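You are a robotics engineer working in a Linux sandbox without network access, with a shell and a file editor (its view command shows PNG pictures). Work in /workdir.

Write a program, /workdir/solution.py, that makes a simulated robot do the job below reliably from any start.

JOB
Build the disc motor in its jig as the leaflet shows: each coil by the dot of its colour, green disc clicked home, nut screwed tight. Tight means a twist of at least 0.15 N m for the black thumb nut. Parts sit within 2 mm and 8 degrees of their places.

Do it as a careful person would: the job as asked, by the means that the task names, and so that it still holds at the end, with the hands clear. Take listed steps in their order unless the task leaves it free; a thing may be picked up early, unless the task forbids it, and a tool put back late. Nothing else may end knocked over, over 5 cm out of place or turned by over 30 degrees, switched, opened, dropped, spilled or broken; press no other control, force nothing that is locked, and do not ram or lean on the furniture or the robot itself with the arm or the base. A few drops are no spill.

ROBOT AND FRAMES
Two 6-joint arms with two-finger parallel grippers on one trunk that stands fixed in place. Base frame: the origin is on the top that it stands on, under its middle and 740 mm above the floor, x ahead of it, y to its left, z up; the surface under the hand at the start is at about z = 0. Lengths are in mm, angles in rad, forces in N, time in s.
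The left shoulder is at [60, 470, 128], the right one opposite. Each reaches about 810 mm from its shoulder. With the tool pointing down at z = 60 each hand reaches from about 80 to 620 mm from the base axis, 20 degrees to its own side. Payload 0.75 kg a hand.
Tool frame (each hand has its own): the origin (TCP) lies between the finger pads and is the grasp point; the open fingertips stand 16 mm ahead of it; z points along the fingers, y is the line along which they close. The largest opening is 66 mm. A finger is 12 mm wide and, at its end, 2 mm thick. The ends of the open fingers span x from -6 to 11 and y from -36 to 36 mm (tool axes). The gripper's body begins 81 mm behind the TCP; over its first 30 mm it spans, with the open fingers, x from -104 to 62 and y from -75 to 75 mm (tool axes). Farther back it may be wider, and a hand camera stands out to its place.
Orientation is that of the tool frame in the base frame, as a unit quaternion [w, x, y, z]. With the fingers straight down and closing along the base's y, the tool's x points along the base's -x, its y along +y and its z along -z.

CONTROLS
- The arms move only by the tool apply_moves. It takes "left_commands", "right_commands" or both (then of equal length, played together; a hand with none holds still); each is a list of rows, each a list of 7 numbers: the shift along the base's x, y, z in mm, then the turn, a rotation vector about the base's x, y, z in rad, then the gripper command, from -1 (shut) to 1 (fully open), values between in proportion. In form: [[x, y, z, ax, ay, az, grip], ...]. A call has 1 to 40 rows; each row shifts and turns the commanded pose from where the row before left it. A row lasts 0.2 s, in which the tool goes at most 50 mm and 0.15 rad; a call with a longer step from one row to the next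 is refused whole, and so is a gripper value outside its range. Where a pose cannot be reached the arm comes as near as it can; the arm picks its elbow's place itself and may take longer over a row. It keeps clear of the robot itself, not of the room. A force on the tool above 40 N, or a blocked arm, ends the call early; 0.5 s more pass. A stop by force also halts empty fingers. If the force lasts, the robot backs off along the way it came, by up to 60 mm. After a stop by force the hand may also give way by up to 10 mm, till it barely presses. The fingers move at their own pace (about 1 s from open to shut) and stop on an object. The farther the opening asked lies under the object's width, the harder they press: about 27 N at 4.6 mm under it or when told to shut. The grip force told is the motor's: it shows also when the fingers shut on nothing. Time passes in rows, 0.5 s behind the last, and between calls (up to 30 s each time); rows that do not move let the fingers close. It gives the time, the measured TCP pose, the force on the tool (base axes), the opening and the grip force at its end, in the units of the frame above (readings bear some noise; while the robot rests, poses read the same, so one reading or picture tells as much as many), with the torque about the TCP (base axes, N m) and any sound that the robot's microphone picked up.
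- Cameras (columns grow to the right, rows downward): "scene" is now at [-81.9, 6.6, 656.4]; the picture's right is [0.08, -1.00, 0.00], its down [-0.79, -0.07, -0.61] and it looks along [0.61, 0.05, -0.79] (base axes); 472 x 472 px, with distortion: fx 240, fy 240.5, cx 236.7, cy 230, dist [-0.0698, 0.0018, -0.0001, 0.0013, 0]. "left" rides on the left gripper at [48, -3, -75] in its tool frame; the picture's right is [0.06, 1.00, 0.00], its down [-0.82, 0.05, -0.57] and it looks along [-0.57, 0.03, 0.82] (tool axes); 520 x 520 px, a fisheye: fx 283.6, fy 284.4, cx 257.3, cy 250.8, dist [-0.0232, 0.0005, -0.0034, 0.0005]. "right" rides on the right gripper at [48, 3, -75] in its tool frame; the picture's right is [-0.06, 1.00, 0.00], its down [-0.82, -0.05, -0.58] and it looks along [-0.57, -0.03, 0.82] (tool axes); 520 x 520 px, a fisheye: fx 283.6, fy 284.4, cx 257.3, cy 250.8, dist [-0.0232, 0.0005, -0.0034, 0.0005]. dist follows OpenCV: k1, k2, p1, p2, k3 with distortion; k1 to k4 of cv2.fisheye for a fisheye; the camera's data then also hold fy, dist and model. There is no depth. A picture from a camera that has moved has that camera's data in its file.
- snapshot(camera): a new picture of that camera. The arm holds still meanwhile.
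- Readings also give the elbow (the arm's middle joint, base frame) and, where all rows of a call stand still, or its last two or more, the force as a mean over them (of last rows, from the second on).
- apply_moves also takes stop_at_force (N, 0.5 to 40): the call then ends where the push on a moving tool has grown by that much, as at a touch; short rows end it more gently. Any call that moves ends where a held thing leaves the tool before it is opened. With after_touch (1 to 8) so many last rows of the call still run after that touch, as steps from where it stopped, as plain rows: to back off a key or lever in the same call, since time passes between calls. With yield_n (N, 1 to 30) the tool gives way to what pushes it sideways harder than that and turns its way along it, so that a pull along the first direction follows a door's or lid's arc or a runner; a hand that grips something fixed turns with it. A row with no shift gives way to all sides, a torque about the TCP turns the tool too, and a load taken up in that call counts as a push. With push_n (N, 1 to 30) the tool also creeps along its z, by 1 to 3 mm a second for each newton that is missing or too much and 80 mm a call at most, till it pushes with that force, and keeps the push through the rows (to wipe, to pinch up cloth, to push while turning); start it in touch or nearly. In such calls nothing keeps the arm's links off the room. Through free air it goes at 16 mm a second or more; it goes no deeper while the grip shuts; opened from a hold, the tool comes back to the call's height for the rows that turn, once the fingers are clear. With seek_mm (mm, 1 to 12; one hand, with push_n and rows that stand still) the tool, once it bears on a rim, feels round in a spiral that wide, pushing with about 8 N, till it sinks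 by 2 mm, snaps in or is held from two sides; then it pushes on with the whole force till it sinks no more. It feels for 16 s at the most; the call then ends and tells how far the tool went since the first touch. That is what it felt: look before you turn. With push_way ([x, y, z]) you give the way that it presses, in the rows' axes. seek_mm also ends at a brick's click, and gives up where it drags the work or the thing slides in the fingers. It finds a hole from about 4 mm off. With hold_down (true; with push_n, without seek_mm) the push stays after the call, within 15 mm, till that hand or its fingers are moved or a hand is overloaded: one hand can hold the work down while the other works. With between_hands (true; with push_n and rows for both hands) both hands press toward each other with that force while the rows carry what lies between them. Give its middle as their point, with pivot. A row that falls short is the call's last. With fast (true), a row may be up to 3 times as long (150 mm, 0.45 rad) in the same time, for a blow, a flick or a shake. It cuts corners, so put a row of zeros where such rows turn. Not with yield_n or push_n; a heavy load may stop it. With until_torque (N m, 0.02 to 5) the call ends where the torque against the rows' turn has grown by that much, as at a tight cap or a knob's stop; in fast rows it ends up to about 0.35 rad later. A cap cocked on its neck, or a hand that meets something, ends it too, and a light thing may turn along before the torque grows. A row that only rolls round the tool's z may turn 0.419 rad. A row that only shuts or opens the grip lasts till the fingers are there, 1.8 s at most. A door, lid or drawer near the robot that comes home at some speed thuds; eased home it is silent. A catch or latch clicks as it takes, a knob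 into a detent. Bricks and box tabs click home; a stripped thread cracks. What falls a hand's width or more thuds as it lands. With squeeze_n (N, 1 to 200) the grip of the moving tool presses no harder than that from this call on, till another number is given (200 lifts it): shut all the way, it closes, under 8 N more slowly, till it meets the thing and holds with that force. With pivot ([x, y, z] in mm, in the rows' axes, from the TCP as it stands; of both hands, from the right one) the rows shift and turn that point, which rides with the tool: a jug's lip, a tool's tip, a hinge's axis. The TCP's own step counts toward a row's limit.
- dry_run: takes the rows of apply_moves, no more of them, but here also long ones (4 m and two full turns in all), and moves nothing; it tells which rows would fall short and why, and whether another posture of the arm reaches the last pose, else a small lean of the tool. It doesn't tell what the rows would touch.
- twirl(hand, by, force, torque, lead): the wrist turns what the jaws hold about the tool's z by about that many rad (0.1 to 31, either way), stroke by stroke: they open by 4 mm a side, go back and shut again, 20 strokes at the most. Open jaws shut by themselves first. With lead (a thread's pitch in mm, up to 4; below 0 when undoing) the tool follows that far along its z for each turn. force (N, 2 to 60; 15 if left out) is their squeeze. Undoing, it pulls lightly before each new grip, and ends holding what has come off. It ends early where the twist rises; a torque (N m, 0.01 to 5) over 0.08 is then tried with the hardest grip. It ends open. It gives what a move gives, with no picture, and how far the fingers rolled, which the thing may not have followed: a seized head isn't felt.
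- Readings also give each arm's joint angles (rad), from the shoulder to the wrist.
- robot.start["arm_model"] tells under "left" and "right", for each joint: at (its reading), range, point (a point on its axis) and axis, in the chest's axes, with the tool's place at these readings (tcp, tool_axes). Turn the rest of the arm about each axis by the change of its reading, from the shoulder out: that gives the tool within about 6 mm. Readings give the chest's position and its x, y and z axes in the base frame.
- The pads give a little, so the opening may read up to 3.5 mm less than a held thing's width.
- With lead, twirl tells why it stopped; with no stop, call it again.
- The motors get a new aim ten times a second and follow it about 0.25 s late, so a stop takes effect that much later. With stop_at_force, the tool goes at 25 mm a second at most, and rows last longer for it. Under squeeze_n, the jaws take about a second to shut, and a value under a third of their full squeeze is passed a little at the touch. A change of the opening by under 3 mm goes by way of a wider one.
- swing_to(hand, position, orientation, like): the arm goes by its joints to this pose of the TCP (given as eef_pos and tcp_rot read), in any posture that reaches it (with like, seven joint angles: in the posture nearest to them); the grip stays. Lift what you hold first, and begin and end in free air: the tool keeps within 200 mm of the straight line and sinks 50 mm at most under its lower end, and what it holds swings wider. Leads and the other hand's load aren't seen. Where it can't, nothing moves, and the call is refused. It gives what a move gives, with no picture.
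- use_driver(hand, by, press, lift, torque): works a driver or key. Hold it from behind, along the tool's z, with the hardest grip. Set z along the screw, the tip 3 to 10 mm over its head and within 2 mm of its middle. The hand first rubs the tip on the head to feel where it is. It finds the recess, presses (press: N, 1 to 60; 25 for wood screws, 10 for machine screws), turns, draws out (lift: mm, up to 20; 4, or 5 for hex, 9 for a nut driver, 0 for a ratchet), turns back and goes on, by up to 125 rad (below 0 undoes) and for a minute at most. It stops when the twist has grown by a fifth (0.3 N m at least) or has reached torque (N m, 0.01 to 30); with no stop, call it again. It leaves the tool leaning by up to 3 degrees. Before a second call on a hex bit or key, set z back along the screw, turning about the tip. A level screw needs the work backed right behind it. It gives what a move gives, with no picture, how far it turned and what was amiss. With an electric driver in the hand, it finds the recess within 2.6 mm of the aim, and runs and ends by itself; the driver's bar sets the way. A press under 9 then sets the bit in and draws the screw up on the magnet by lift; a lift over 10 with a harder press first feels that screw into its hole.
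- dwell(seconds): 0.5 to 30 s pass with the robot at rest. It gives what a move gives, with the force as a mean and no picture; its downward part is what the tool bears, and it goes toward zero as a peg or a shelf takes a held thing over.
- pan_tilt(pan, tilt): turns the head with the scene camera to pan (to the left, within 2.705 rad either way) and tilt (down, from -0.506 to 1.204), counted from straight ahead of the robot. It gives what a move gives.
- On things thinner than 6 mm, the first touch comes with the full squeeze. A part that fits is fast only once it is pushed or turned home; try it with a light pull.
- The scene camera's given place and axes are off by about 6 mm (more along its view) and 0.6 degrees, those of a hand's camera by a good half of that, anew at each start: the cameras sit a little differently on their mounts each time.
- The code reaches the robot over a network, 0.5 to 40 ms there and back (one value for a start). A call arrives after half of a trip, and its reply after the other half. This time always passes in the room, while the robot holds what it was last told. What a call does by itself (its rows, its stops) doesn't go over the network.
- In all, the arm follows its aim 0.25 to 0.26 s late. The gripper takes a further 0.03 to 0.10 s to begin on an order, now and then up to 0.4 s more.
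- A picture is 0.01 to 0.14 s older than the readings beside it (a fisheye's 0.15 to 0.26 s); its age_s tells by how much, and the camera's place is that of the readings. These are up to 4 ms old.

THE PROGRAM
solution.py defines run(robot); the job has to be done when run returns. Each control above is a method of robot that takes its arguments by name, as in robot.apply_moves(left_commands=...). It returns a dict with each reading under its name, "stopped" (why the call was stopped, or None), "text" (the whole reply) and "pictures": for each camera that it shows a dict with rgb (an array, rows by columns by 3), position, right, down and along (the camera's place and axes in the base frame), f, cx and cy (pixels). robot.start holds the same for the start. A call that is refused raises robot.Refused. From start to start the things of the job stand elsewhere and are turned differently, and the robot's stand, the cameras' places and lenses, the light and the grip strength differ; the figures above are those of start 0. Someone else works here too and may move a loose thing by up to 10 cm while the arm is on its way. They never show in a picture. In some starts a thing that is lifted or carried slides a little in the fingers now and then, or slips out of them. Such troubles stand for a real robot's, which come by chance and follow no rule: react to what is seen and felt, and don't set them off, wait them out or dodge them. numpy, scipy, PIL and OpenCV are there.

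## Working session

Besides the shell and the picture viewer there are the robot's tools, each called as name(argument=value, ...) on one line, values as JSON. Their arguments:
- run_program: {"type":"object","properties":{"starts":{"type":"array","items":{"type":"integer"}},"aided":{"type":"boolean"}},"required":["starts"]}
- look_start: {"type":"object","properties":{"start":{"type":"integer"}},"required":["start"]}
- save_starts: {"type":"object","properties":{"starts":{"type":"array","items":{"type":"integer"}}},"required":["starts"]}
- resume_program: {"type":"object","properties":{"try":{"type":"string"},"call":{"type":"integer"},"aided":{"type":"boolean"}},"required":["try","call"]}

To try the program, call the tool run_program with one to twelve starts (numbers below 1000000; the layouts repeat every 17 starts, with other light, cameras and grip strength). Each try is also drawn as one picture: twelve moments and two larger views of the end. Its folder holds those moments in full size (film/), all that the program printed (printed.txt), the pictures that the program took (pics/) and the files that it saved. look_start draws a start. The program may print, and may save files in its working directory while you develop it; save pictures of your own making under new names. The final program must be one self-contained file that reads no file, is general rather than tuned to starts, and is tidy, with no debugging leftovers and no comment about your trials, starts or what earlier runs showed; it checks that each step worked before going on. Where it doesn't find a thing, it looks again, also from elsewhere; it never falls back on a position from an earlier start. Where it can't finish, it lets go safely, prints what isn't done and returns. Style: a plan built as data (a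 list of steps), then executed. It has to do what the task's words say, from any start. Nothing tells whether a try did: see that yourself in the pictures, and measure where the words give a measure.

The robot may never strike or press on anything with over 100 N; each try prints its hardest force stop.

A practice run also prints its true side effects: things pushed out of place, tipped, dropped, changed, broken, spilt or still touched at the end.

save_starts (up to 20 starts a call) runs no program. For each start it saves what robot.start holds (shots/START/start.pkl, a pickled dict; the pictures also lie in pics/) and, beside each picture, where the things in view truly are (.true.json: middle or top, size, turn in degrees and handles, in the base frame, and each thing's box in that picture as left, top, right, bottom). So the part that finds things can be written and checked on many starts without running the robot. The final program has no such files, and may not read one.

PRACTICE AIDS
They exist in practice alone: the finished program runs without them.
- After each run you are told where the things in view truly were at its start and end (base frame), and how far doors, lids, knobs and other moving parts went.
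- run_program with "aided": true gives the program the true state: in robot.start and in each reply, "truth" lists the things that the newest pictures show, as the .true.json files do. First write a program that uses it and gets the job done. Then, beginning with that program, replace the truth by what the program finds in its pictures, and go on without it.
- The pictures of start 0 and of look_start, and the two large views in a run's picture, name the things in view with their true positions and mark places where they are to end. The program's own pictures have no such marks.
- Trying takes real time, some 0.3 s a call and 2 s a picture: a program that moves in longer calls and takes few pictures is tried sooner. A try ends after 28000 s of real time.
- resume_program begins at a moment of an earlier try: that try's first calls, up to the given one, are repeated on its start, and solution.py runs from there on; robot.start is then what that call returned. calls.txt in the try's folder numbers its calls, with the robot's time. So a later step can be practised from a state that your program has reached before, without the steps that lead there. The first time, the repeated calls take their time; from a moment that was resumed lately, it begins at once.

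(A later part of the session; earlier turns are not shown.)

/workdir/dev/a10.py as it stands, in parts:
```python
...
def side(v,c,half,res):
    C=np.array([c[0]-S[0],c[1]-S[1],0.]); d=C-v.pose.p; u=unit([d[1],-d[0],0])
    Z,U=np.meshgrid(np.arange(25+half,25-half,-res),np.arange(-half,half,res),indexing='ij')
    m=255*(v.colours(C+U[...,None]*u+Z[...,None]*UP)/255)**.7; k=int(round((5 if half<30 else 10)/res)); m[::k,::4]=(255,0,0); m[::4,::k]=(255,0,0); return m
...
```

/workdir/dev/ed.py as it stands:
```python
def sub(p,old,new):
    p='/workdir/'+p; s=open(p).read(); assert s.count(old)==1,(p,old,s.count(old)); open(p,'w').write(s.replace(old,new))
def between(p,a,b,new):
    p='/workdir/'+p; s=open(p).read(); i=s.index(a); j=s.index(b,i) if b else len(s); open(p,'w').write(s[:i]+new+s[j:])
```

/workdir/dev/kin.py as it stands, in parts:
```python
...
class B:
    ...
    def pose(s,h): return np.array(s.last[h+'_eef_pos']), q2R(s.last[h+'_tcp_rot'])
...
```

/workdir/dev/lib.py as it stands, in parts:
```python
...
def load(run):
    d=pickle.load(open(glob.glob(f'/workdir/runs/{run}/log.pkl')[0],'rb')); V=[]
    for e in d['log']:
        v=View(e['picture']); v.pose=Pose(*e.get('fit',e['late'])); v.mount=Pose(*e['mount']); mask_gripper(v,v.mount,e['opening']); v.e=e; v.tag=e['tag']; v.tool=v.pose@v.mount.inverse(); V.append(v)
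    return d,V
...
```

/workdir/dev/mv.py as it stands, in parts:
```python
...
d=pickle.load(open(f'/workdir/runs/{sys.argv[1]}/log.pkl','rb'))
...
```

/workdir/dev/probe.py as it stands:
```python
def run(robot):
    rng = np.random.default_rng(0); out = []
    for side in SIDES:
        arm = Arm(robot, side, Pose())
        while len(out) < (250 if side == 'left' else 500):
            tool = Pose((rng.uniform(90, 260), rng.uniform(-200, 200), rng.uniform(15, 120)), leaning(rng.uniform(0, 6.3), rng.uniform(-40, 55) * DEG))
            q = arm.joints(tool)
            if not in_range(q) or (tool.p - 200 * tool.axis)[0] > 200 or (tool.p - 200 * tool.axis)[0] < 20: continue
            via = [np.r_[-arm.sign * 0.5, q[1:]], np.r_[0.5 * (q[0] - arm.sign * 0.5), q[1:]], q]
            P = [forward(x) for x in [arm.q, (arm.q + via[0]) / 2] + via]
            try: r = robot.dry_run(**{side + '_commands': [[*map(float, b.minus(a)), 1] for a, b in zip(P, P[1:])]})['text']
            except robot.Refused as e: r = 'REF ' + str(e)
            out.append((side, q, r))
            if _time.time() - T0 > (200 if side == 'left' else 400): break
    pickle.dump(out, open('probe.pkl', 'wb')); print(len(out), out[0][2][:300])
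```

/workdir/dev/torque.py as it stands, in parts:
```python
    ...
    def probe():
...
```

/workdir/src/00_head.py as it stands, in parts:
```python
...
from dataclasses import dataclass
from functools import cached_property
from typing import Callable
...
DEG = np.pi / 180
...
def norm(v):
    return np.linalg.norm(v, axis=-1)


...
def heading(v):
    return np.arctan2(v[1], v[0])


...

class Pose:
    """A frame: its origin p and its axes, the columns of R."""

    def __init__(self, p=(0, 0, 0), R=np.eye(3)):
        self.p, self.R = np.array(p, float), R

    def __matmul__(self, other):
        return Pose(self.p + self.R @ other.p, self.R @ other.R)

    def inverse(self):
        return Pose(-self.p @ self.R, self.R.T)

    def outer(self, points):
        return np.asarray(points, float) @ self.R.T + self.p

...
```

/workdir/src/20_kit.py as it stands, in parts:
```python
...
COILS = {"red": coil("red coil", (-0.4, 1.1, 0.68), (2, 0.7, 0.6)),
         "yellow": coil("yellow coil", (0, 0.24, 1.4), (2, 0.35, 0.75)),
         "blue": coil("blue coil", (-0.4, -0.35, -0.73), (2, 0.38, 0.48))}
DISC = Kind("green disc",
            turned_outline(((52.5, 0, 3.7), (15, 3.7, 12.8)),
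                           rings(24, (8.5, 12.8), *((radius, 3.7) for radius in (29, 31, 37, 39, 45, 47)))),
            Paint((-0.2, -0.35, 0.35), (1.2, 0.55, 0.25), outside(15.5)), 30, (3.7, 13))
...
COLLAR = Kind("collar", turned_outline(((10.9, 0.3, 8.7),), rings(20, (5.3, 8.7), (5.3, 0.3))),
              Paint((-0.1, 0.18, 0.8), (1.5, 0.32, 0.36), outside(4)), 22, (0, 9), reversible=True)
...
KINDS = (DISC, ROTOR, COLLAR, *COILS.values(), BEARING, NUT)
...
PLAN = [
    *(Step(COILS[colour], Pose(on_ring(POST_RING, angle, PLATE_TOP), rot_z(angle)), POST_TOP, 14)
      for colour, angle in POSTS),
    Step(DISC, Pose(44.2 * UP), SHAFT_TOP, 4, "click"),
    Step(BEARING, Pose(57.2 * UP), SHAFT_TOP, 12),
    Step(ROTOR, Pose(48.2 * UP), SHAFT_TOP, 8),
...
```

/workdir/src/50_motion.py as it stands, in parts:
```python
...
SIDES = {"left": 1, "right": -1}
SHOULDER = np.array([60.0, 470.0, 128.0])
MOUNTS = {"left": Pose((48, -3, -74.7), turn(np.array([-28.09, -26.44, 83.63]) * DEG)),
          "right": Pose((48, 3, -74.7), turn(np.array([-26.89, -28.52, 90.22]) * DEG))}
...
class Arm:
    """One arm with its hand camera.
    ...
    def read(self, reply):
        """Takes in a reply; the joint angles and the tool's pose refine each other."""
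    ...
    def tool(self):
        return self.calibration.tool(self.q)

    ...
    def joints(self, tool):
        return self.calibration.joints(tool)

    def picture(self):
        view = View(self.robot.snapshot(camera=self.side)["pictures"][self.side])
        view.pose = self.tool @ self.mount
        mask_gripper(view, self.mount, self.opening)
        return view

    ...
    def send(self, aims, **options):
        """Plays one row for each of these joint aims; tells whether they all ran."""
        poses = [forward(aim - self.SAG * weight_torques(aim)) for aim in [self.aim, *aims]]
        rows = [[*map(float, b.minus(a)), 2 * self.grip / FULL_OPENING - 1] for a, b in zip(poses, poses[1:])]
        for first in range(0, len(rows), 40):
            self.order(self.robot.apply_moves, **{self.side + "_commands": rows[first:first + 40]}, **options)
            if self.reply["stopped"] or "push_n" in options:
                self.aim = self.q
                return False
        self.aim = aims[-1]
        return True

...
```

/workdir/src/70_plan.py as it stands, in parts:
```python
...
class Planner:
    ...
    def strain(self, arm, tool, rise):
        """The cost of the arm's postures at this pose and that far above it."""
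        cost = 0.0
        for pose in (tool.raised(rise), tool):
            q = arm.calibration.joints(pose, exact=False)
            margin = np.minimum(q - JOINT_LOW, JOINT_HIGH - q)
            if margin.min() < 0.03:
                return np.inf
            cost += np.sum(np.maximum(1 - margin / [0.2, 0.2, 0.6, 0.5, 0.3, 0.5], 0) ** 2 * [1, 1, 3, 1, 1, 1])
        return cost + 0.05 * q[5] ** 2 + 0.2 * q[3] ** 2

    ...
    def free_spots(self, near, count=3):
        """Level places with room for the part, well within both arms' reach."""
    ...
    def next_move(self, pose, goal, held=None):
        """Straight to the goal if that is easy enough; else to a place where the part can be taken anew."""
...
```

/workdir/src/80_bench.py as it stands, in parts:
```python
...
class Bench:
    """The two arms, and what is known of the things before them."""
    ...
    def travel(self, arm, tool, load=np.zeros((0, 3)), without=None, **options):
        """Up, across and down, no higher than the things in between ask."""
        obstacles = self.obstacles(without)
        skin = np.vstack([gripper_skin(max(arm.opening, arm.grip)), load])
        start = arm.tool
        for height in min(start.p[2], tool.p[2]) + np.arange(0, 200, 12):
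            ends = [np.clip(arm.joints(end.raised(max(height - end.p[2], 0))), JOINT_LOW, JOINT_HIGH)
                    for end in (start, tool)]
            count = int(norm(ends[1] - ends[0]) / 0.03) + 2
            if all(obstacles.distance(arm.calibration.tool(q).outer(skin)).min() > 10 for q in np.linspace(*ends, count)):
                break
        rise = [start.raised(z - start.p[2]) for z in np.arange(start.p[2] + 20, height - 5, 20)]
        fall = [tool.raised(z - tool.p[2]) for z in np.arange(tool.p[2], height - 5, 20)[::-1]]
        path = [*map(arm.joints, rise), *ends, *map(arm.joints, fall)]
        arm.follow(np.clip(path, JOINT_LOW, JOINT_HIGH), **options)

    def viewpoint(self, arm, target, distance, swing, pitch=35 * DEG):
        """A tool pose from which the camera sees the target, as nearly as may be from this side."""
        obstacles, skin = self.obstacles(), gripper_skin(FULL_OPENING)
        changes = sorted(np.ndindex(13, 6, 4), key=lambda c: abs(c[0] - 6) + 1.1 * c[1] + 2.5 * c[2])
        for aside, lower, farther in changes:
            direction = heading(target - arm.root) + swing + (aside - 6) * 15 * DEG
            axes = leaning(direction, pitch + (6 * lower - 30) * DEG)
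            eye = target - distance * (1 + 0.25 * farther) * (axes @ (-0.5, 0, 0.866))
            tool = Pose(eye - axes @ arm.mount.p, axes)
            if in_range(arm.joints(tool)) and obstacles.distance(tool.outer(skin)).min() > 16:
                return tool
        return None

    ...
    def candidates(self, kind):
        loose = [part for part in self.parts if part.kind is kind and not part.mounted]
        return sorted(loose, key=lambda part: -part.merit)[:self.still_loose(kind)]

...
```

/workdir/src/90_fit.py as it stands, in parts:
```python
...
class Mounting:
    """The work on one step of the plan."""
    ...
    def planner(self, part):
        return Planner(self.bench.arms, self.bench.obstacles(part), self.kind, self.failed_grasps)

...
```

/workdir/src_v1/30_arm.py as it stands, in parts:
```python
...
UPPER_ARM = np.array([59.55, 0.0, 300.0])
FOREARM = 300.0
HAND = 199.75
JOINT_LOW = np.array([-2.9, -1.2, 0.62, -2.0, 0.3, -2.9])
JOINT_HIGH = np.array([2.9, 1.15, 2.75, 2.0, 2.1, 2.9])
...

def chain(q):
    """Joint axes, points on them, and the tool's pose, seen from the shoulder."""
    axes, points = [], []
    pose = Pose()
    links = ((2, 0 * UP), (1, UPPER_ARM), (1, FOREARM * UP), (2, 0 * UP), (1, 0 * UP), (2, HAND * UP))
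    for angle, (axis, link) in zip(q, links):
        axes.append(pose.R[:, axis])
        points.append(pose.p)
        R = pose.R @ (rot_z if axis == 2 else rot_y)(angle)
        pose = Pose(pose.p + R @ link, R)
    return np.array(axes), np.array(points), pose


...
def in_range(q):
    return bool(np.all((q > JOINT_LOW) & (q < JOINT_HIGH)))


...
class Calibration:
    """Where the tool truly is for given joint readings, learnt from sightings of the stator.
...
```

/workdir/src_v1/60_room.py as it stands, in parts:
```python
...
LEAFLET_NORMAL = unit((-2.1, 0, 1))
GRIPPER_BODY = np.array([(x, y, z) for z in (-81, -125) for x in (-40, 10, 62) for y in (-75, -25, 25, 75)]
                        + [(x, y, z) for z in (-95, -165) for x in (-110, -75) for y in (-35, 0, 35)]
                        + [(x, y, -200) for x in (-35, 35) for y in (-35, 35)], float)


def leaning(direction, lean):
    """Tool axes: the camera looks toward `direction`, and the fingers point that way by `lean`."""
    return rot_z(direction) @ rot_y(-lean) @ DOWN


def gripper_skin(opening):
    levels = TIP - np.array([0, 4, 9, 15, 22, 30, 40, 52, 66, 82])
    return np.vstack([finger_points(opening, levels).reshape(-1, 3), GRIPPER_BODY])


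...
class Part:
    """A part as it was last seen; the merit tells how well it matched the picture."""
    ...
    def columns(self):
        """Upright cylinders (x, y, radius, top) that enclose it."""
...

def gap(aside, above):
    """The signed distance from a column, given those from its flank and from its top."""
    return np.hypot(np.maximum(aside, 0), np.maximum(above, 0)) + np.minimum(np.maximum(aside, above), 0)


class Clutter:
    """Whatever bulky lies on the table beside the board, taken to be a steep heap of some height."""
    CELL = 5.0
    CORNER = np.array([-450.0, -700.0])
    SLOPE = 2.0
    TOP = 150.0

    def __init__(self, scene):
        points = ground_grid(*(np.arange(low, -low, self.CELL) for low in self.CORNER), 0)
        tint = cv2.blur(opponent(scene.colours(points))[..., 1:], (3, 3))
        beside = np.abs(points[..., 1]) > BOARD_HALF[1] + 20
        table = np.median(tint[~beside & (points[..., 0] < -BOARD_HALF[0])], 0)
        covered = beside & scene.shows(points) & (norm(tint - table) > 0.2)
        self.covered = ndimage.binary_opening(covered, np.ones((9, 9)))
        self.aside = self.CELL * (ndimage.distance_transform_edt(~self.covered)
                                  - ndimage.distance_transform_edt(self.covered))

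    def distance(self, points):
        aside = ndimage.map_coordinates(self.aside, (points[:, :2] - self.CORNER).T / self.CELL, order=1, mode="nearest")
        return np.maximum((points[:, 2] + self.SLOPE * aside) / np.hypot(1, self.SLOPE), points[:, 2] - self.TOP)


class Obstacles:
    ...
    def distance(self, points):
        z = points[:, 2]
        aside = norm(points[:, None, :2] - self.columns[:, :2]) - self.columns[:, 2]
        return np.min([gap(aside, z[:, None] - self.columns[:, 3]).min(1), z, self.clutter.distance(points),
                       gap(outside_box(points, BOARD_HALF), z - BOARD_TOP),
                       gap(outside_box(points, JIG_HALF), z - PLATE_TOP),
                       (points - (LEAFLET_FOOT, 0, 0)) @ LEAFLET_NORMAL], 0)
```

```bash
cd /workdir && python dev/build.py log.py && cat dev/lib.py dev/ed.py dev/n.sh dev/mv.py dev/v1.py dev/odd.py dev/resume.py; python - <<'E'
import pickle,collections,re
out=pickle.load(open('runs/027_start0/probe.pkl','rb'))
print(len(out))
c=collections.Counter(re.sub(r'[-\d.]+','#',t)[:260] for s,q,t in out)
for k,v in c.most_common(14): print(v,k)
E
```

```text
1812 lines
import glob,pickle,json,sys,time
for _f in sorted(glob.glob('/workdir/src/[0-9]*.py')): exec(compile(open(_f).read(),_f,'exec'))
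np.set_printoptions(precision=2, suppress=True, linewidth=200)
def tile(ims,cols,out='/workdir/pics/m1.png'):
    h=max(m.shape[0] for m in ims); w=max(m.shape[1] for m in ims)
    W=np.zeros((h*((len(ims)+cols-1)//cols),w*cols,3),np.uint8)
    for i,m in enumerate(ims):
        if m.ndim==2: m=np.repeat(m[...,None],3,2)
        W[i//cols*h:i//cols*h+m.shape[0],i%cols*w:i%cols*w+m.shape[1]]=np.clip(m,0,255)
    cv2.imwrite(out,W[...,::-1])
def crop(view,centre,half=50,size=250,pts=(),text='',gamma=0.8):
    c=view.project(centre) if len(centre)==3 else np.array(centre,float); k=size/(2*half)
    M=np.array([[-k,0,size/2+k*c[0]],[0,-k,size/2+k*c[1]]])
    m=cv2.warpAffine((255*(view.rgb/255)**gamma).astype(np.uint8),M,(size,size),flags=cv2.INTER_CUBIC)
    for P,col in zip(pts,[(255,0,255),(0,255,0),(0,255,255)]):
        for u in view.project(P)@M[:,:2].T+M[:,2]:
            if abs(u).max()<2000: cv2.circle(m,(int(u[0]*16),int(u[1]*16)),9,col,-1,cv2.LINE_AA,4)
    for i,t in enumerate(text.split('\n')): cv2.putText(m,t,(2,11+12*i),0,0.38,(255,255,0),1,cv2.LINE_AA)
    return m
def load(run):
    d=pickle.load(open(glob.glob(f'/workdir/runs/{run}/log.pkl')[0],'rb')); V=[]
    for e in d['log']:
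        v=View(e['picture']); v.pose=Pose(*e.get('fit',e['late'])); v.mount=Pose(*e['mount']); mask_gripper(v,v.mount,e['opening']); v.e=e; v.tag=e['tag']; v.tool=v.pose@v.mount.inverse(); V.append(v)
    return d,V
def D6(e): return e*[1,1,1,57.3,57.3,57.3]
NAMES = {'red motor coil': COILS['red'], 'yellow motor coil': COILS['yellow'], 'blue motor coil': COILS['blue'], 'steel thrust bearing': BEARING,
         'motor rotor': ROTOR, 'brass collar': COLLAR, 'green contact disc': DISC, 'black thumb nut': NUT}
def truths(d,v):
    S=np.array([t for t in d['truth'] if t['name']=='motor stator'][0]['centre'])*[1,1,0]
    return [dict(t,c=t['centre']-S,kind=NAMES[t['name']]) for t in v.e['truth'] if t['name'] in NAMES]
def clutter_of(s):
    st=pickle.load(open(f'/workdir/shots/{int(s)%17}/start.pkl','rb')); v=View(st['pictures']['scene'])
    board,_=match_stator(v,(350,0),200,3,np.arange(-12,12.1,3)*DEG); v.pose=board.inverse()@v.pose; return Clutter(v)
ORDER=[DISC,ROTOR,COLLAR,*COILS.values(),BEARING,NUT]
def sub(p,old,new):
    p='/workdir/'+p; s=open(p).read(); assert s.count(old)==1,(p,old,s.count(old)); open(p,'w').write(s.replace(old,new))
def between(p,a,b,new):
    p='/workdir/'+p; s=open(p).read(); i=s.index(a); j=s.index(b,i) if b else len(s); open(p,'w').write(s[:i]+new+s[j:])
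#!/bin/bash
awk -v a=$2 -v b=$3 '$1>=a && $1<=b' /workdir/runs/$1/notes.txt | grep -v -E "^ *sight" | sed 's/ | stopped in row.*//; s/the \(left\|right\) tool went since the first touch//' | cut -c1-${4:-150}
"""mv.py RUN from to"""
exec(open('/workdir/dev/lib.py').read())
np.set_printoptions(precision=1, suppress=True, linewidth=200)
d=pickle.load(open(f'/workdir/runs/{sys.argv[1]}/log.pkl','rb'))
for m in d['moves']:
    if int(sys.argv[2])<=m['call']<=int(sys.argv[3]):
        print(m['call'],m['side'][0],len(m['aims']),'tcp',m['tool'][0],'aim-at',D6(forward(m['aims'][-1]).minus(forward(m['q']))),'F',np.array(m['force']),'op',m['opening'],(m['stopped'] or '')[28:90])
"""v1.py RUN call call ... RUN call ...: crops with the logged hold drawn; call+'f' for the full picture"""
exec(open('/workdir/dev/lib.py').read())
ims=[]
K={k.name:k for k in KINDS}
for c in sys.argv[1:]:
    if '_' in c: d,V=load(c); continue
    v=[v for v in V if v.e['call']==int(c.rstrip('f'))][0]; v.pose=Pose(*v.e['pose']); v.tool=v.pose@v.mount.inverse()
    if 'hold' not in v.e or 'f' in c: ims.append(crop(v,(260,200),200,400,text=c)); continue
    k=K[v.e['kind']]; P=v.tool@Pose(*v.e['hold'])
    ims.append(crop(v,P.outer(k.middle),80 if k.small else 170,400,[visible_edges(k.outline,P,v)[0]],c))
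tile(ims,min(len(ims),3))
import pickle,glob,sys,re,collections
for f in sorted(sum([glob.glob(f'/workdir/runs/{p}/log.pkl') for p in sys.argv[1:]],[])):
    d=pickle.load(open(f,'rb')); C=collections.defaultdict(list)
    for m in d['moves']:
        for l in m['text'].split('\n'):
            if not l.startswith(('left_','right_','chest','head ','time','left joints','right joints','stops so far')) and 'first touch' not in l and 'it sank' not in l:
                C[re.sub(r'[-\d.,]+( [-\d.,]+)*','#',l)[:150]].append(m['call'])
    for k,v in C.items(): print(f.split('/')[-2],k,v[:6],len(v))
"""python dev/resume.py TRY CALL [more dev files]: builds a solution that goes on from the state saved at that call."""
import sys,pickle,zlib,base64,subprocess
S=pickle.load(open(f'/workdir/runs/{sys.argv[1]}/states.pkl','rb'))
if len(sys.argv)<3 or int(sys.argv[2]) not in S: print({k:sum(p[4] for p in s['parts']) for k,s in S.items()}); sys.exit()
open('/workdir/dev/_resume.py','w').write(f'''import zlib, base64
STATE = pickle.loads(zlib.decompress(base64.b64decode({base64.b64encode(zlib.compress(pickle.dumps(S[int(sys.argv[2])])))!r})))
def _run(robot):
    b = Bench(robot); b.clutter = Clutter.__new__(Clutter); b.clutter.aside = STATE['aside'].astype(float)
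    for s in STATE['arms']:
        a = Arm(robot, s['side'], Pose()); c = a.calibration; c.shoulder, c.values, c.sightings = Pose(*s['sh']), s['v'], s['si']; a.mount, a.aim, a.grip = Pose(*s['mount']), s['aim'], s['grip']; b.arms.append(a)
    b.parts = [Part([k for k in KINDS if k.name == n][0], Pose(*p), *r) for n, p, *r in STATE['parts']]
    for step in PLAN[sum(p.mounted for p in b.parts):][:STEPS]: Mounting(b, step).carry_out()
STEPS = 11
_tap = Tap.__init__
def tap(s, robot):
    _tap(s, robot)
    if 'left_eef_pos' not in s.start: s.start = dict(s.start, **robot.dwell(seconds=0.5))
Tap.__init__ = tap
''')
subprocess.run(['python','/workdir/dev/build.py','log.py','_resume.py']+sys.argv[3:])
500
495 every row is in reach
3 right hand would fall short: row # (row #: the arm would meet the robot's body; short by # mm and # rad; no clear posture reaches the last pose from here; it does with the tool turned by [#, #, #] rad about the base axes)
2 left hand would fall short: row # (row #: the arm would meet the robot's body; short by # mm and # rad; no clear posture reaches the last pose from here; it does with the tool turned by [#, #, #] rad about the base axes)
```

View /workdir/start0/pics/000_scene.png

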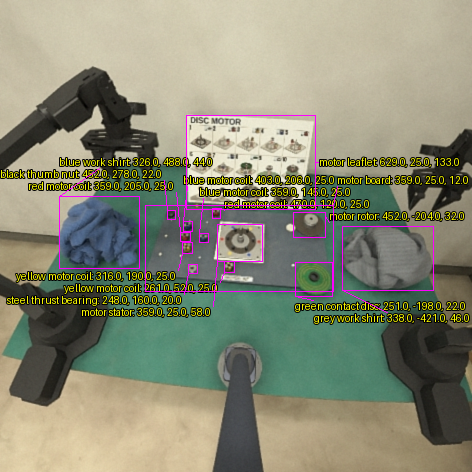

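```bash
cd /workdir && cat > /tmp/p1.py <<'E'
exec(open('/workdir/dev/lib.py').read())
out=pickle.load(open('runs/027_start0/probe.pkl','rb'))
rows=[]
for s,q,t in out:
    sh=Pose(SHOULDER*[1,SIDES[s],1]); ax,pts,tool=chain(q); pts=sh.outer(pts); tool=sh@tool
    fore=np.linspace(pts[2],pts[3],31); hand=np.linspace(pts[3],tool.outer([0,0,-81]),10); body=tool.outer(GRIPPER_BODY); cam=tool.outer([[60,0,-80]])
    f=lambda P:(norm(P[:,:2]).min(),P[norm(P[:,:2]).argmin(),2])
    rows.append((t[:5]!='every',*f(fore),*f(hand),*f(body),*f(cam),t))
for r in sorted(rows,key=lambda r:min(r[1]-35,r[3]-35,r[5]))[:22]: print(r[0],np.array(r[1:-1]).round(),r[-1][75:125])
print([i for i,r in enumerate(sorted(rows,key=lambda r:min(r[1]-35,r[3]-35,r[5]))) if r[0]])
E
python /tmp/p1.py; python dev/odd.py '026*' | cut -c1-260
```

```text
False [ 25. 215.  27. 210.  14. 183.  74.  89.] 
False [ 26. 234.  26. 234.  27. 212.  54. 103.] 
True [ 28. 193.  28. 193.  19. 175. 137. 124.] ody; short by 47.0 mm and 0.122 rad; no clear post
False [ 30. 194.  48. 153.  15. 196.  54.  44.] 
False [ 31. 226. 111. 213.  67. 190. 136.  85.] 
False [ 32. 257.  32. 257.  21. 163.  28. 123.] 
True [ 37. 212.  68. 144.  10. 120.  68.  54.] dy; short by 20.0 mm and 0.052 rad; no clear postu
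False [ 38. 186.  38. 186.  28. 164.  64.  55.] 
False [ 77. 274.  84. 266.   6. 136. 168. 166.] 
True [ 54. 239.  54. 239.   6. 117. 139. 140.] dy; short by 8.0 mm and 0.017 rad; no clear postur
False [ 63. 210.  71. 183.   6.  96.  76.  64.] 
False [ 54. 257.  69. 242.   6. 145.  77. 113.] 
False [ 64. 263.  78. 249.   7. 113. 168. 156.] 
False [122. 288. 104. 172.   8. 186.  82. 184.] 
True [ 43. 178.  74.  95.   8.  22.  75.  23.] ody; short by 28.0 mm and 0.07 rad; no clear postu
False [ 80. 251.  80. 251.   8. 166. 141. 171.] 
False [ 44. 210.  92. 182.  45.  86. 118.  59.] 
False [ 72. 306.  72. 306.  10. 250. 157. 211.] 
False [ 45. 273.  53. 254.  22. 136. 121. 196.] 
False [ 45. 237.  47. 233.  32. 213.  63. 100.] 
False [ 46. 248.  46. 248.  33. 225.  82. 119.] 
False [ 46. 188.  79. 159.  43. 132. 127.  37.] 
[2, 6, 9, 14, 23]
026_start1 heard: snap [264] 1
026_start11 left hand out of reach# approached as far as the arm can: row # (row #: the arm would meet the robot's body; short by # mm and # rad) [150] 1
026_start11 heard: snap [238] 1
026_start11 right hand out of reach# approached as far as the arm can: row # (row #: the arm would meet the robot's body; short by # mm and # rad) [507, 509, 510, 511, 512, 513] 12
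026_start11 heard: thud [520] 1
026_start11 right hand out of reach# approached as far as the arm can: row # (row #: the arm is stretched; short by # mm and # rad) [521] 1
026_start12 heard: snap [219] 1
026_start2 left hand out of reach# approached as far as the arm can: row # (row #: the arm would meet the robot's body; short by # mm and # rad) [161, 163, 164, 165, 166, 167] 11
026_start4 right hand out of reach# approached as far as the arm can: row # (row #: the arm would meet the robot's body; short by # mm and # rad) [172, 173, 174, 175, 176, 177] 27
026_start4 the right forearm leant on something# up to # N [221, 222, 223, 224, 225, 226] 20
026_start4 stopped in row # (left hand): the held thing left the tool; the commanded pose is now the measured one [267] 1
026_start6 left hand out of reach# approached as far as the arm can: row # (row #: the arm would meet the robot's body; short by # mm and # rad) [205, 207, 208, 209, 210, 211] 11
026_start6 heard: thud [218] 1
026_start6 heard: snap [292] 1
```

```bash
cd /workdir && cat > /tmp/p2.py <<'E'
exec(open('/workdir/dev/lib.py').read())
np.set_printoptions(precision=0)
def show(tag,s,q,t):
    sh=Pose(SHOULDER*[1,SIDES[s],1]); ax,pts,tool=chain(q); pts=sh.outer(pts); tool=sh@tool
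    print(tag,s[0],'elb',pts[2],'wr',pts[3],'tcp',tool.p,'x',tool.R[:,0]*100,'q',q*100,t)
out=pickle.load(open('runs/027_start0/probe.pkl','rb'))
for s,q,t in out:
    if t[:5]!='every': show('P',s,q,t[79:100])
import re
for run,calls in (('026_start11',[149,150,151,506,507,509,513]),('026_start2',[160,161,163,167]),('026_start4',[171,172,173,177,219,220,221,222,226,230,240]),('026_start6',[204,205,207])):
    d=pickle.load(open(f'runs/{run}/log.pkl','rb'))
    for m in d['moves']:
        if m['call'] in calls: show(run[4:]+' '+str(m['call']),m['side'],m['q'],re.findall(r'short by [\d.]+|leant.*N',m['text']))
E
python /tmp/p2.py; ls runs/026_start4 runs/026_start4/film
```

```text
P l elb [ 57. 282. 369.] wr [ 52.  12. 239.] tcp [90. 53. 47.] x [66. 70. 28.] q [-159.   47.  156.   19.  133.   67.] short by 8.0 mm and 0
P l elb [ 48. 214. 295.] wr [ 34. -65. 186.] tcp [108.  27.  25.] x [-51. -63. -59.] q [-162.   80.  115.   36.  172. -255.] short by 20.0 mm and 
P r elb [  45. -258.  348.] wr [ 28.  -1. 193.] tcp [105. -75.  24.] x [ 61. -58.  53.] q [164.  57. 154. -37. 147. -62.]  short by 47.0 mm and
P r elb [  50. -189.  249.] wr [ 39.  91. 143.] tcp [107. -53.  22.] x [-26.  54. -80.] q [161.  97.  97. -36. 206. 271.]  short by 28.0 mm and
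P r elb [  55. -235.  324.] wr [ 49.  40. 206.] tcp [169.  43.  47.] x [80.  2. 60.] q [ 159.   68.  130.  -69.  125. -132.]  short by 25.0 mm and
start11 149 l elb [ 79. 261. 350.] wr [104. -15. 235.] tcp [189.  -5.  55.] x [89. 14. 43.] q [-148.   56.  140.   47.  123.  134.] []
start11 150 l elb [ 79. 252. 342.] wr [102. -16. 209.] tcp [188.  -5.  29.] x [89. 13. 43.] q [-148.   60.  143.   49.  118.  131.] ['short by 4.0']
start11 151 l elb [ 79. 250. 339.] wr [102. -17. 203.] tcp [188.  -4.  23.] x [89. 13. 43.] q [-148.   61.  143.   49.  118.  130.] []
start11 507 r elb [  40. -270.  358.] wr [ 11.  20. 284.] tcp [156.  14. 147.] x [69. -7. 72.] q [ 167.   52.  130.  -80.  150. -125.] ['short by 20.0']
start11 509 r elb [  40. -269.  358.] wr [ 11.  20. 285.] tcp [156.  15. 147.] x [69. -7. 72.] q [ 167.   52.  130.  -80.  150. -125.] ['short by 8.0']
start11 513 r elb [  40. -269.  358.] wr [ 11.  20. 285.] tcp [156.  15. 147.] x [69. -7. 72.] q [ 167.   52.  129.  -80.  150. -125.] ['short by 8.0']
start2 161 l elb [ 74. 274. 362.] wr [ 92.  12. 217.] tcp [182.  25.  39.] x [89.  7. 45.] q [-150.   50.  157.   52.  116.  132.] ['short by 6.0']
start2 163 l elb [ 74. 274. 362.] wr [ 92.  12. 217.] tcp [182.  25.  39.] x [89.  7. 45.] q [-150.   50.  157.   52.  116.  132.] ['short by 7.0']
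start2 167 l elb [ 74. 274. 362.] wr [ 92.  12. 217.] tcp [182.  24.  39.] x [89.  7. 45.] q [-150.   50.  157.   52.  116.  132.] ['short by 7.0']
start4 172 r elb [  55. -239.  329.] wr [ 49.  44. 230.] tcp [158.  36.  63.] x [ 83. -14.  55.] q [ 159.   66.  125.  -59.  134. -123.] ['short by 6.0']
start4 173 r elb [  55. -240.  329.] wr [ 49.  44. 230.] tcp [158.  36.  63.] x [ 83. -14.  55.] q [ 159.   66.  125.  -59.  134. -123.] ['short by 10.0']
start4 177 r elb [  55. -239.  329.] wr [ 49.  44. 229.] tcp [158.  35.  62.] x [ 83. -14.  55.] q [ 159.   66.  125.  -59.  134. -123.] ['short by 8.0']
start4 220 r elb [  46. -240.  330.] wr [ 28.  33. 206.] tcp [164.  33.  59.] x [-74.   3. -68.] q [163.  66. 134. -78. 130. 194.] []
start4 221 r elb [  44. -230.  317.] wr [ 26.  32. 174.] tcp [164.  33.  29.] x [-73.   2. -69.] q [164.  71. 136. -81. 125. 199.] ['leant on something, up to 4 N']
start4 222 r elb [  44. -230.  317.] wr [ 26.  32. 174.] tcp [163.  34.  28.] x [-73.   2. -69.] q [164.  71. 136. -81. 125. 199.] ['leant on something, up to 5 N']
start4 226 r elb [  45. -228.  314.] wr [ 29.  33. 167.] tcp [165.  35.  20.] x [-73.   0. -68.] q [163.  72. 137. -80. 123. 198.] ['leant on something, up to 15 N']
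start4 230 r elb [  44. -239.  327.] wr [ 24.  35. 205.] tcp [160.  37.  58.] x [-73.  -1. -68.] q [164.  67. 133. -78. 130. 191.] []
start4 240 r elb [  44. -230.  317.] wr [ 27.  34. 175.] tcp [172.  34.  38.] x [-68.   8. -72.] q [164.  71. 135. -86. 129. 206.] ['short by 6.0', 'leant on something, up to 8 N']
start6 205 l elb [ 37. 237. 324.] wr [ 11. -30. 190.] tcp [151.  41.  67.] x [-64.  -7. -77.] q [-167.   68.  136.   73.  167. -205.] ['short by 2.0']
start6 207 l elb [ 37. 237. 324.] wr [ 11. -30. 190.] tcp [151.  41.  67.] x [-64.  -7. -77.] q [-167.   68.  136.   73.  167. -205.] ['short by 8.0']
runs/026_start4:
calls.txt
film
film.png
log.pkl
notes.txt
pics
printed.txt
solution.py
states.pkl

runs/026_start4/film:
00_0s.png
01_28s.png
02_57s.png
03_90s.png
04_129s.png
05_170s.png
06_211s.png
07_269s.png
08_346s.png
09_412s.png
10_515s.png
11_622s.png
```

View /workdir/runs/026_start4/film/08_346s.png

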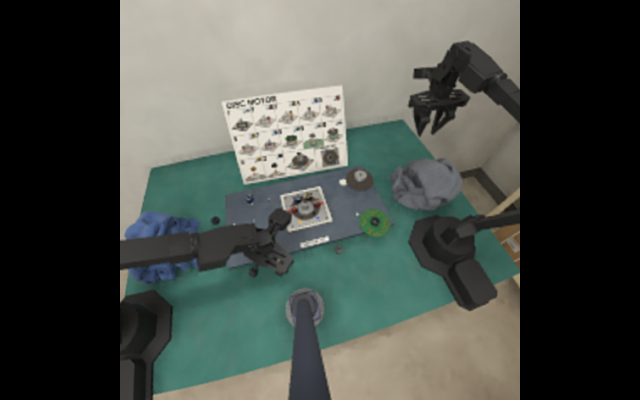

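```bash
cd /workdir && python - <<'E'
import cv2
m=cv2.imread('runs/026_start4/film.png'); print(m.shape)
h=m.shape[0]; cv2.imwrite('pics/m1.png',m[int(h*0.55):])
E
```

```text
(1000, 1280, 3)
```

View /workdir/pics/m1.png

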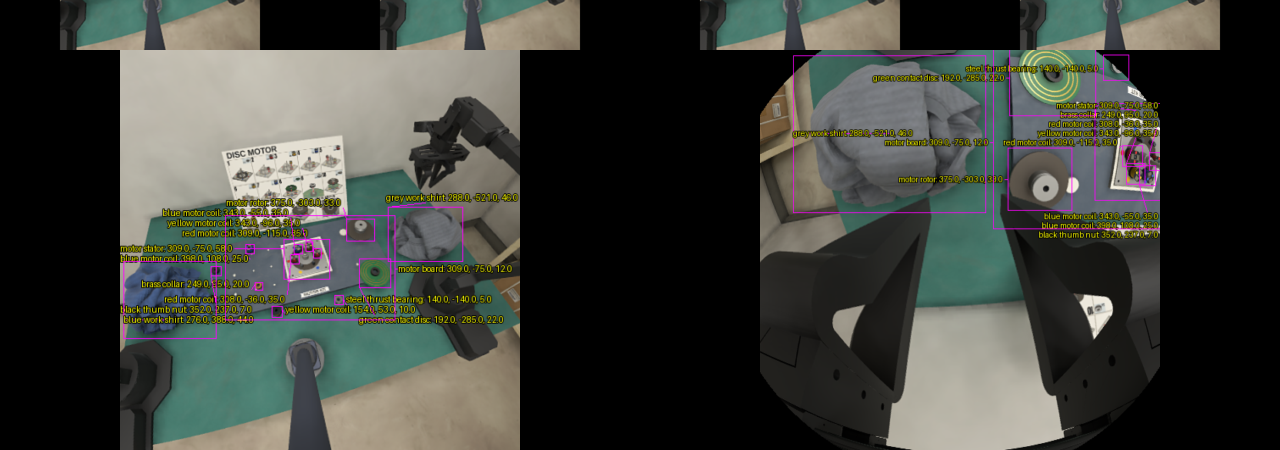

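```bash
cd /workdir && cat dev/k1.py dev/s1.py; cat > /tmp/p3.py <<'E'
exec(open('/workdir/dev/lib.py').read())
np.set_printoptions(precision=0)
TRUNK=np.array([(0,0,55,155),(-70,0,45,700)])
def cd(points,columns): return gap(norm(points[:,None,:2]-columns[:,:2])-columns[:,2],points[:,2:]-columns[:,3]).min(1)
def cl(s,q):
    sh=SHOULDER*[1,SIDES[s],1]; ax,pts,tool=chain(q)
    return cd(np.linspace(pts[2],pts[3],8)+sh,TRUNK).min()-40, cd(tool.outer(GRIPPER_BODY)+sh,TRUNK).min()
out=pickle.load(open('runs/027_start0/probe.pkl','rb'))
print([np.round(cl(s,q)) for s,q,t in out if t[:5]!='every'])
c=np.array([min(cl(s,q)) for s,q,t in out if t[:5]=='every']); print((c<0).mean(),(c<10).mean())
for f in sorted(glob.glob('runs/02[56]*/log.pkl')):
    d=pickle.load(open(f,'rb'))
    bad=[min(cl(m['side'],m['q'])) for m in d['moves'] if "robot's body" in m['text'] or 'leant' in m['text']]
    ok=[min(cl(m['side'],m['q'])) for m in d['moves'] if not("robot's body" in m['text'] or 'leant' in m['text'])]
    print(f,np.round(sorted(bad)[::-1][:6]),round(min(ok)))
E
python /tmp/p3.py
```

```text
exec(open('/workdir/dev/lib.py').read())
np.set_printoptions(precision=1, suppress=True, linewidth=220,formatter={'float':lambda x:'%5.1f'%x})
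for run in sys.argv[1:]:
    d=pickle.load(open(f'/workdir/runs/{run}/log.pkl','rb')); M={m['call']:m for m in d['moves']}
    L=open(f'/workdir/runs/{run}/notes.txt').read().split('\n')
    for i,l in enumerate(L):
        if ' settled ' in l:
            m=M[int(l.split()[0])+1]; g=lambda l:np.array(l[l.index('[')+1:l.index(']')].split(),float)
            if m['tag']=='nut' and '024' in run: continue
            print(m['side'][0],m['tag'][:4],'el %.1f'%m['q'][2],'lead',1e3*(m['a0']-m['q0'])[:5],'aim',1e3*(m['aims'][-1]-m['q0'])[[1,3,4]],'did',1e3*(m['q']-m['q0'])[:5],g(l)[:3],g(L[i+2])[:3],'SEEK'*('SEEK' in L[i+3]+L[i+4]))
exec(open('/workdir/dev/lib.py').read())
ims=[]
for run in sys.argv[1:]:
  d,V=load(run)
  for a,b in (V[0:2],V[2:4]):
    A,B=(cv2.blur(opponent(v.rgb)[...,1:],(7,7)) for v in (a,b))
    beyond = ndimage.binary_erosion(a.open * b.open, iterations=25)
    B=B-np.median((B-A)[beyond],0)
    out=[]
    for k in (1,9,15,21):
        K=np.ones((k,k))
        m=norm(B-np.clip(B,cv2.erode(A,K),cv2.dilate(A,K)))
        out.append([(m[beyond]>t).sum() for t in (0.12,0.2)])
    print(run,a.e['side'],a.e['opening'],b.e['opening'],np.array(out).ravel())
    if 'start8' in run: ims+=[a.rgb,b.rgb,m*600*(0.4+0.6*beyond)]
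tile([cv2.resize(i.astype(np.float32),(400,400)) for i in ims],3)
[array([ 38., -38.]), array([ -4., -43.]), array([ -2., -33.]), array([-29., -47.]), array([ 12., -37.])]
0.1797979797979798 0.2404040404040404
runs/025_start5/log.pkl [] 35
runs/025_start7/log.pkl [] 58
runs/025_start9/log.pkl [] 30
runs/026_start0/log.pkl [] 15
runs/026_start1/log.pkl [] -24
runs/026_start11/log.pkl [-15. -23. -23. -23. -23. -23.] -35
runs/026_start12/log.pkl [] 29
runs/026_start2/log.pkl [-19. -19. -20. -20. -20. -20.] -14
runs/026_start4/log.pkl [-15. -16. -18. -19. -19. -19.] -33
runs/026_start6/log.pkl [-32. -33. -33. -33. -33. -33.] -11
runs/026_start8/log.pkl [] 53
```

```bash
cd /workdir && cp -r src src_v2 && cat > /tmp/e1.py <<'E'
exec(open('/workdir/dev/ed.py').read())
between('src/60_room.py','GRIPPER_BODY =','\n\ndef leaning','')
between('src/60_room.py','def gap(','class Clutter','')
sub('src/00_head.py','''class Pose:''','''def gap(aside, above):
    """The signed distance from a column, given those from its flank and from its top."""
    return np.hypot(np.maximum(aside, 0), np.maximum(above, 0)) + np.minimum(np.maximum(aside, above), 0)


def column_distance(points, columns):
    """Each point's signed distance from the nearest of these upright cylinders (x, y, radius, top)."""
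    return gap(norm(points[:, None, :2] - columns[:, :2]) - columns[:, 2], points[:, 2:] - columns[:, 3]).min(1)


class Pose:''')
sub('src/00_head.py','import cached_property','import cached_property, lru_cache')
sub('src/30_arm.py','''

def chain(q):''','''GRIPPER_BODY = np.array([(x, y, z) for z in (-81, -125) for x in (-40, 10, 62) for y in (-75, -25, 25, 75)]
                        + [(x, y, z) for z in (-95, -165) for x in (-110, -75) for y in (-35, 0, 35)]
                        + [(x, y, -200) for x in (-35, 35) for y in (-35, 35)], float)


def chain(q):''')
sub('src/30_arm.py','FOREARM = 300.0\n','FOREARM = 300.0\nFOREARM_RADIUS = 40.0\n')
sub('src/60_room.py','''        aside = norm(points[:, None, :2] - self.columns[:, :2]) - self.columns[:, 2]
        return np.min([gap(aside, z[:, None] - self.columns[:, 3]).min(1), z,''','''        return np.min([column_distance(points, self.columns), z,''')
sub('src/60_room.py','def gripper_skin','@lru_cache(maxsize=64)\ndef gripper_skin')
sub('src/50_motion.py','MOUNTS =','TRUNK = np.array([(0, 0, 55, 155), (-70, 0, 45, 700)], float)\nMOUNTS =')
sub('src/50_motion.py','''    def picture(self):''','''    def clears_trunk(self, q):
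        if abs(q[0]) < 1:
            return True
        _, points, tool = chain(q)
        return (column_distance(self.shoulder + np.linspace(points[2], points[3], 8), TRUNK).min() > FOREARM_RADIUS
                and column_distance(self.shoulder + tool.outer(GRIPPER_BODY), TRUNK).min() > 0)

    def picture(self):''')
sub('src/50_motion.py','''if self.reply["stopped"] or "push_n" in options:''','''if self.reply["stopped"] or "out of reach" in self.reply["text"] or "push_n" in options:''')
sub('src/70_plan.py','if margin.min() < 0.03:','if margin.min() < 0.03 or not arm.clears_trunk(q):')
sub('src/80_bench.py','''        obstacles = self.obstacles(without)
        skin =''','''        def is_clear(q):
            return obstacles.distance(arm.calibration.tool(q).outer(skin)).min() > 10 and arm.clears_trunk(q)

        obstacles = self.obstacles(without)
        skin =''')
sub('src/80_bench.py','''            count = int(norm(ends[1] - ends[0]) / 0.03) + 2
            if all(obstacles.distance(arm.calibration.tool(q).outer(skin)).min() > 10 for q in np.linspace(*ends, count)):
''','''            if all(map(is_clear, np.linspace(*ends, int(norm(ends[1] - ends[0]) / 0.03) + 2))):
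''')
sub('src/80_bench.py','''            if in_range(arm.joints(tool)) and obstacles''','''            q = arm.joints(tool)
            if in_range(q) and arm.clears_trunk(q) and obstacles''')
E
python /tmp/e1.py
cat >> dev/lib.py <<'E'
def bench_of(run,call=None):
    S=pickle.load(open(f'/workdir/runs/{run}/states.pkl','rb')); s=S[min(S,key=lambda k:abs(k-(call or 0)))]
    b=Bench(None); b.clutter=Clutter.__new__(Clutter); b.clutter.aside=s['aside'].astype(float); b.calls=list(S)
    for x in s['arms']:
        a=Arm.__new__(Arm); a.side=x['side']; a.sign=SIDES[a.side]; a.shoulder=SHOULDER*[1,a.sign,1]; a.calibration=Calibration(Pose(*x['sh'])); a.calibration.values=x['v']; a.mount=Pose(*x['mount']); b.arms.append(a)
    b.parts=[Part([k for k in KINDS if k.name==n][0],Pose(*p),*r) for n,p,*r in s['parts']]
    return b
E
cat > dev/sim.py <<'E'
"""sim.py RUN[:call] ...: plans all the rest from a logged state"""
exec(open('/workdir/dev/lib.py').read())
np.set_printoptions(precision=0)
def sim(arg):
    run,*c=arg.split(':'); b=bench_of(run,*map(int,c)); out=[]; t0=time.time()
    for step in PLAN[sum(p.mounted for p in b.parts):]:
        M=Mounting(b,step); s=step.kind.name[:3]+':'
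        for i in range(6):
            parts=b.candidates(step.kind)
            if not parts: s+='unseen'; break
            m,p=min([(M.planner(p).next_move(p.pose,M.goal),p) for p in parts],key=lambda x:x[0].cost)
            if not m.arm: s+=f'NOWAY{p.middle}{p.pose.tilt/DEG:.0f}'; p.pose=step.seat; p.mounted=True; break
            s+=f'{m.arm.side[0]}{m.cost:.0f}'+('' if m.final else f'({p.pose.tilt/DEG:.0f}>{m.target.tilt/DEG:.0f})'); p.pose=m.target
            if m.final: p.mounted=True; break
        out.append(s)
    return f'{arg} {time.time()-t0:.0f}s '+' '.join(out)
import multiprocessing as mp
with mp.Pool(8) as P:
    for l in P.imap(sim,sys.argv[1:]): print(l,flush=True)
E
nproc; OMP_NUM_THREADS=1 python dev/sim.py 025_start{5,7,9} 026_start{0,1,2,4,6,8,11,12} 026_start2:400 026_start4:400
```

```text
2
025_start5 46s red:r2 yel:r1 blu:r5 red:l1 yel:l1 blu:r3 gre:r0 bea:l2 rot:r0 col:l3 nut:l5(0>0)r0
025_start7 24s red:r1 yel:r1 blu:r3 red:l0 yel:r2 blu:l6 gre:r0 bea:r0 rot:r0 col:l1 nut:l5(0>0)r0
025_start9 22s red:r2 yel:r0 blu:l5 red:l1 yel:r1 blu:r4 gre:r0 bea:l2 rot:r0 col:r5 nut:l5(0>0)r0
026_start0 34s red:l1 yel:l4 blu:l1 red:l0 yel:l3 blu:l1 gre:r1 bea:l0 rot:r1 col:NOWAY[152. 169.  11.]46 nut:l2
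026_start1 30s red:r3 yel:r0 blu:l5 red:l1 yel:l1 blu:r1 gre:r1 bea:l6 rot:r0 col:r6 nut:l5(0>0)r0
026_start2 65s red:r3 yel:r1 blu:r3 red:l1 yel:l13(90>90)r7(90>0)r0 blu:l5 gre:r0 bea:r0 rot:r0 col:r3 nut:l5(0>0)r0
026_start4 60s red:r2 yel:l5(0>0)r0 blu:r2 red:l0 yel:r6(38>0)r0 blu:l6 gre:r0 bea:r0 rot:r0 col:r1 nut:l13(180>90)l7(90>0)r0
026_start6 18s red:r3 yel:r1 blu:l5 red:l1 yel:l1 blu:r1 gre:r0 bea:l2 rot:unseen col:l4 nut:l5(0>0)r0
026_start8 23s red:l0 yel:l2 blu:l0 red:l0 yel:l0 blu:l1 gre:NOWAY[ -87. -236.   22.]0 bea:NOWAY[-125.   32.   14.]56 rot:l6 col:l0 nut:l13(180>90)l7(90>0)l0
026_start11 18s red:r1 yel:r2 blu:r5 red:l1 yel:unseen blu:r3 gre:r0 bea:r0 rot:r0 col:l2 nut:l5(0>0)r0
026_start12 34s red:l2 yel:r2 blu:l5 red:l0 yel:l0 blu:r3 gre:r0 bea:l1 rot:r0 col:l1 nut:l6(0>0)r1
026_start2:400 13s yel:NOWAY[-154.  103.   10.]0 blu:l5 gre:r0 bea:r0 rot:r0 col:r3 nut:l5(0>0)r0
026_start4:400 17s yel:NOWAY[-156.  127.   10.]180 blu:l6 gre:r0 bea:r0 rot:r0 col:r1 nut:l13(180>90)l7(90>0)r0
```

```bash
cd /workdir && cat dev/layouts.py | head -12; ls shots shots/0 shots/0/pics; python - <<'E'
import json,glob,numpy as np
np.set_printoptions(precision=0,suppress=True)
for s in range(17):
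    T={}
    for f in glob.glob(f'/workdir/shots/{s}/pics/*.true.json'):
        j=json.load(open(f)); j=j if isinstance(j,list) else j.get('things',j)
        for t in j: T[t['name'],tuple(np.round(t['centre']))]=t
    S=[np.array(t['centre'])*[1,1,0] for t in T.values() if t['name']=='motor stator'][0]
    o=[]
    for t in T.values():
        c=t['centre']-S
        if any(k in t['name'] for k in ('coil','bearing','collar','nut','disc','rotor')) and (abs(c[0])>125 or abs(c[1])>255): o.append(f"{t['name'].split()[-1]}{c}h{t['foot_top_z'][1]-t['foot_top_z'][0]:.0f}")
        if 'leaflet' in t['name']: L=c
    print(s,S[:2],L[:2],*o)
E
```

```text
import json,glob,numpy as np
AB={'red motor coil':'R','yellow motor coil':'Y','blue motor coil':'B','steel thrust bearing':'be','motor rotor':'ro','brass collar':'co','green contact disc':'di','black thumb nut':'nu'}
def things(s):
    T={}
    for f in glob.glob(f'/workdir/shots/{s}/pics/*.true.json'):
        for t in json.load(open(f))['things']: T[(t['name'],tuple(t['centre']))]=t
    return list(T.values())
if __name__=='__main__':
  for s in range(17):
    T=things(s); S=[t for t in T if t['name']=='motor stator'][0]; c=np.array(S['centre'])
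    print(s,c[:2].astype(int),' '.join(f"{AB[t['name']]}({t['centre'][0]-c[0]:.0f},{t['centre'][1]-c[1]:.0f}{'' if t['foot_top_z'][0]==15 and t['tilt']==0 else ',z%d,t%d'%(t['foot_top_z'][0],t['tilt'])})" for t in T if t['name'] in AB))
shots:
0
1
10
11
12
13
14
15
16
2
3
4
5
6
7
8
9

shots/0:
pics
start.pkl

shots/0/pics:
000_left.json
000_left.png
000_left.true.json
000_right.json
000_right.png
000_right.true.json
000_scene.json
000_scene.png
000_scene.true.json
0 [359.  25.] [270.   0.] collar[149. 170.  11.]h27
1 [359. -75.] [270.   0.] coil[-128.   84.   25.]h19 bearing[ 45. 284.  12.]h27 collar[162.  43.   5.]h9 disc[-170. -185.   16.]h40 nut[ 88. 294.   7.]h14
2 [359. -75.] [267.  68.] coil[-163.  122.   12.]h24 bearing[-155.  -65.    5.]h9 collar[-157.   66.    5.]h9
3 [309. -75.] [270.  24.] coil[-132.  121.   25.]h19 bearing[-138.  189.   20.]h9 disc[-130. -209.   22.]h13
4 [309. -75.] [266. -11.] coil[-155.  116.   16.]h31 bearing[-169.  -65.    5.]h9 nut[ 43. 312.   7.]h14
5 [359. -75.] [263.  -4.] coil[-131.  215.   25.]h19 collar[-161.  262.    5.]h9 disc[-157. -160.   18.]h36 nut[113. 321.   7.]h14
6 [359. -75.] [256. -29.] bearing[-126.  268.   20.]h9 rotor[-164.   41.   27.]h60 collar[159. 279.   5.]h9
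7 [309. -75.] [260.   2.] disc[-136. -167.   22.]h13 nut[ 73. 269.  22.]h14
8 [309.  25.] [260.   2.] bearing[-18. 286.  12.]h30 collar[-165.  123.    5.]h9 nut[ 27. 309.   7.]h14
9 [359. -75.] [268.  22.] collar[-151.  178.    5.]h9
10 [359. -75.] [272. -16.] coil[-131.  165.   25.]h19 coil[-166.   70.   10.]h19 disc[-157. -133.   18.]h46 nut[ 42. 272.  22.]h14
11 [359. -75.] [260.  -3.] coil[-162.   74.   13.]h35 bearing[-168.  135.    5.]h9
12 [359. -25.] [270.   0.] bearing[124. 329.   5.]h9 collar[-130.  161.   20.]h9 disc[-127. -221.   22.]h13
13 [359. -75.] [264. -12.] coil[-127.   33.   25.]h19 collar[-168.  182.    5.]h9 disc[-156. -183.   18.]h46 nut[ 44. 271.  22.]h14
14 [359. -75.] [258.  40.] bearing[ 55. 295.   5.]h9 collar[-159.  193.    5.]h9 disc[-150. -152.   19.]h47
15 [359. -75.] [260.   3.] coil[-165.  155.   10.]h19 disc[-128. -163.   22.]h13
16 [359. -75.] [270. -45.] disc[-154. -168.   18.]h44 nut[119. 293.   7.]h14
```

```bash
cd /workdir && cat > /tmp/p4.py <<'E'
exec(open('/workdir/dev/lib.py').read())
np.set_printoptions(precision=0)
for run,c,k,i in (('026_start0',0,COLLAR,9),('026_start8',400,DISC,6),('026_start2',400,COILS['yellow'],4),('026_start4',400,COILS['yellow'],4)):
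    b=bench_of(run,c); p=b.candidates(k)[0]; M=Mounting(b,PLAN[i]); P=M.planner(p); t=time.time()
    picks=P.picks(p.pose); print(run,p.pose.p,p.pose.axis*100,heading(p.pose.R[:,0])/DEG,len(picks),time.time()-t)
    for m in picks[:5]: T=p.pose@m.hold.inverse(); print('  ',m.arm.side,round(m.cost,1),T.axis*100,m.opening,180-m.hold.tilt/DEG, m.arm.joints(T)*100)
    print(list(P.free_spots(p.pose.p)))
E
python /tmp/p4.py
```

```text
026_start0 [148. 169.   8.] [72. -3. 69.] -0.12689449372216283 6 0.03819751739501953
   left 0.8 [ 21.  -1. -98.] 36 58.18063451997696 [-61.  59. 143.  15.  94. 247.]
   left 1.4 [ 41.  -2. -91.] 36 70.18063451997698 [-65.  51. 160.  38.  70. -88.]
   left 1.7 [ 41.  -2. -91.] 36 70.18063451997698 [-66.  51. 162.  39.  68. 224.]
   left 7.8 [ 56.  -2. -83.] 36 80.18063451997699 [ -69.   48.  174.   72.   53. -122.]
   left 10.5 [ 56.  -2. -83.] 36 80.18063451997699 [-70.  47. 176.  75.  52. 188.]
[array([-190.,  -30.,    0.]), array([-210.,   30.,    0.]), array([-210.,  -90.,    0.])]
026_start8 [ -86. -236.   16.] [  0.  -0. 100.] 0.00015055419274753886 2 0.3720729351043701
   left 2.0 [ -0. -74. -67.] 44 48.0 [-129.   89.  101.  -43.   49.   65.]
   left 2.2 [ 17. -65. -74.] 44 42.0 [-137.   92.   90.   11.   60.   -7.]
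[]
026_start2 [-154.  103.    0.] [ -0.   0. 100.] 64.61414161512914 0 0.05469107627868652
[array([-200.,   90.,    0.]), array([-200.,   30.,    0.]), array([-110.,   70.,   15.])]
026_start4 [-156.  127.   19.] [  -0.   -1. -100.] 42.75349257696548 0 0.06717824935913086
[array([-110.,   80.,   15.]), array([-110.,   20.,   15.]), array([-100.,  150.,   15.])]
```

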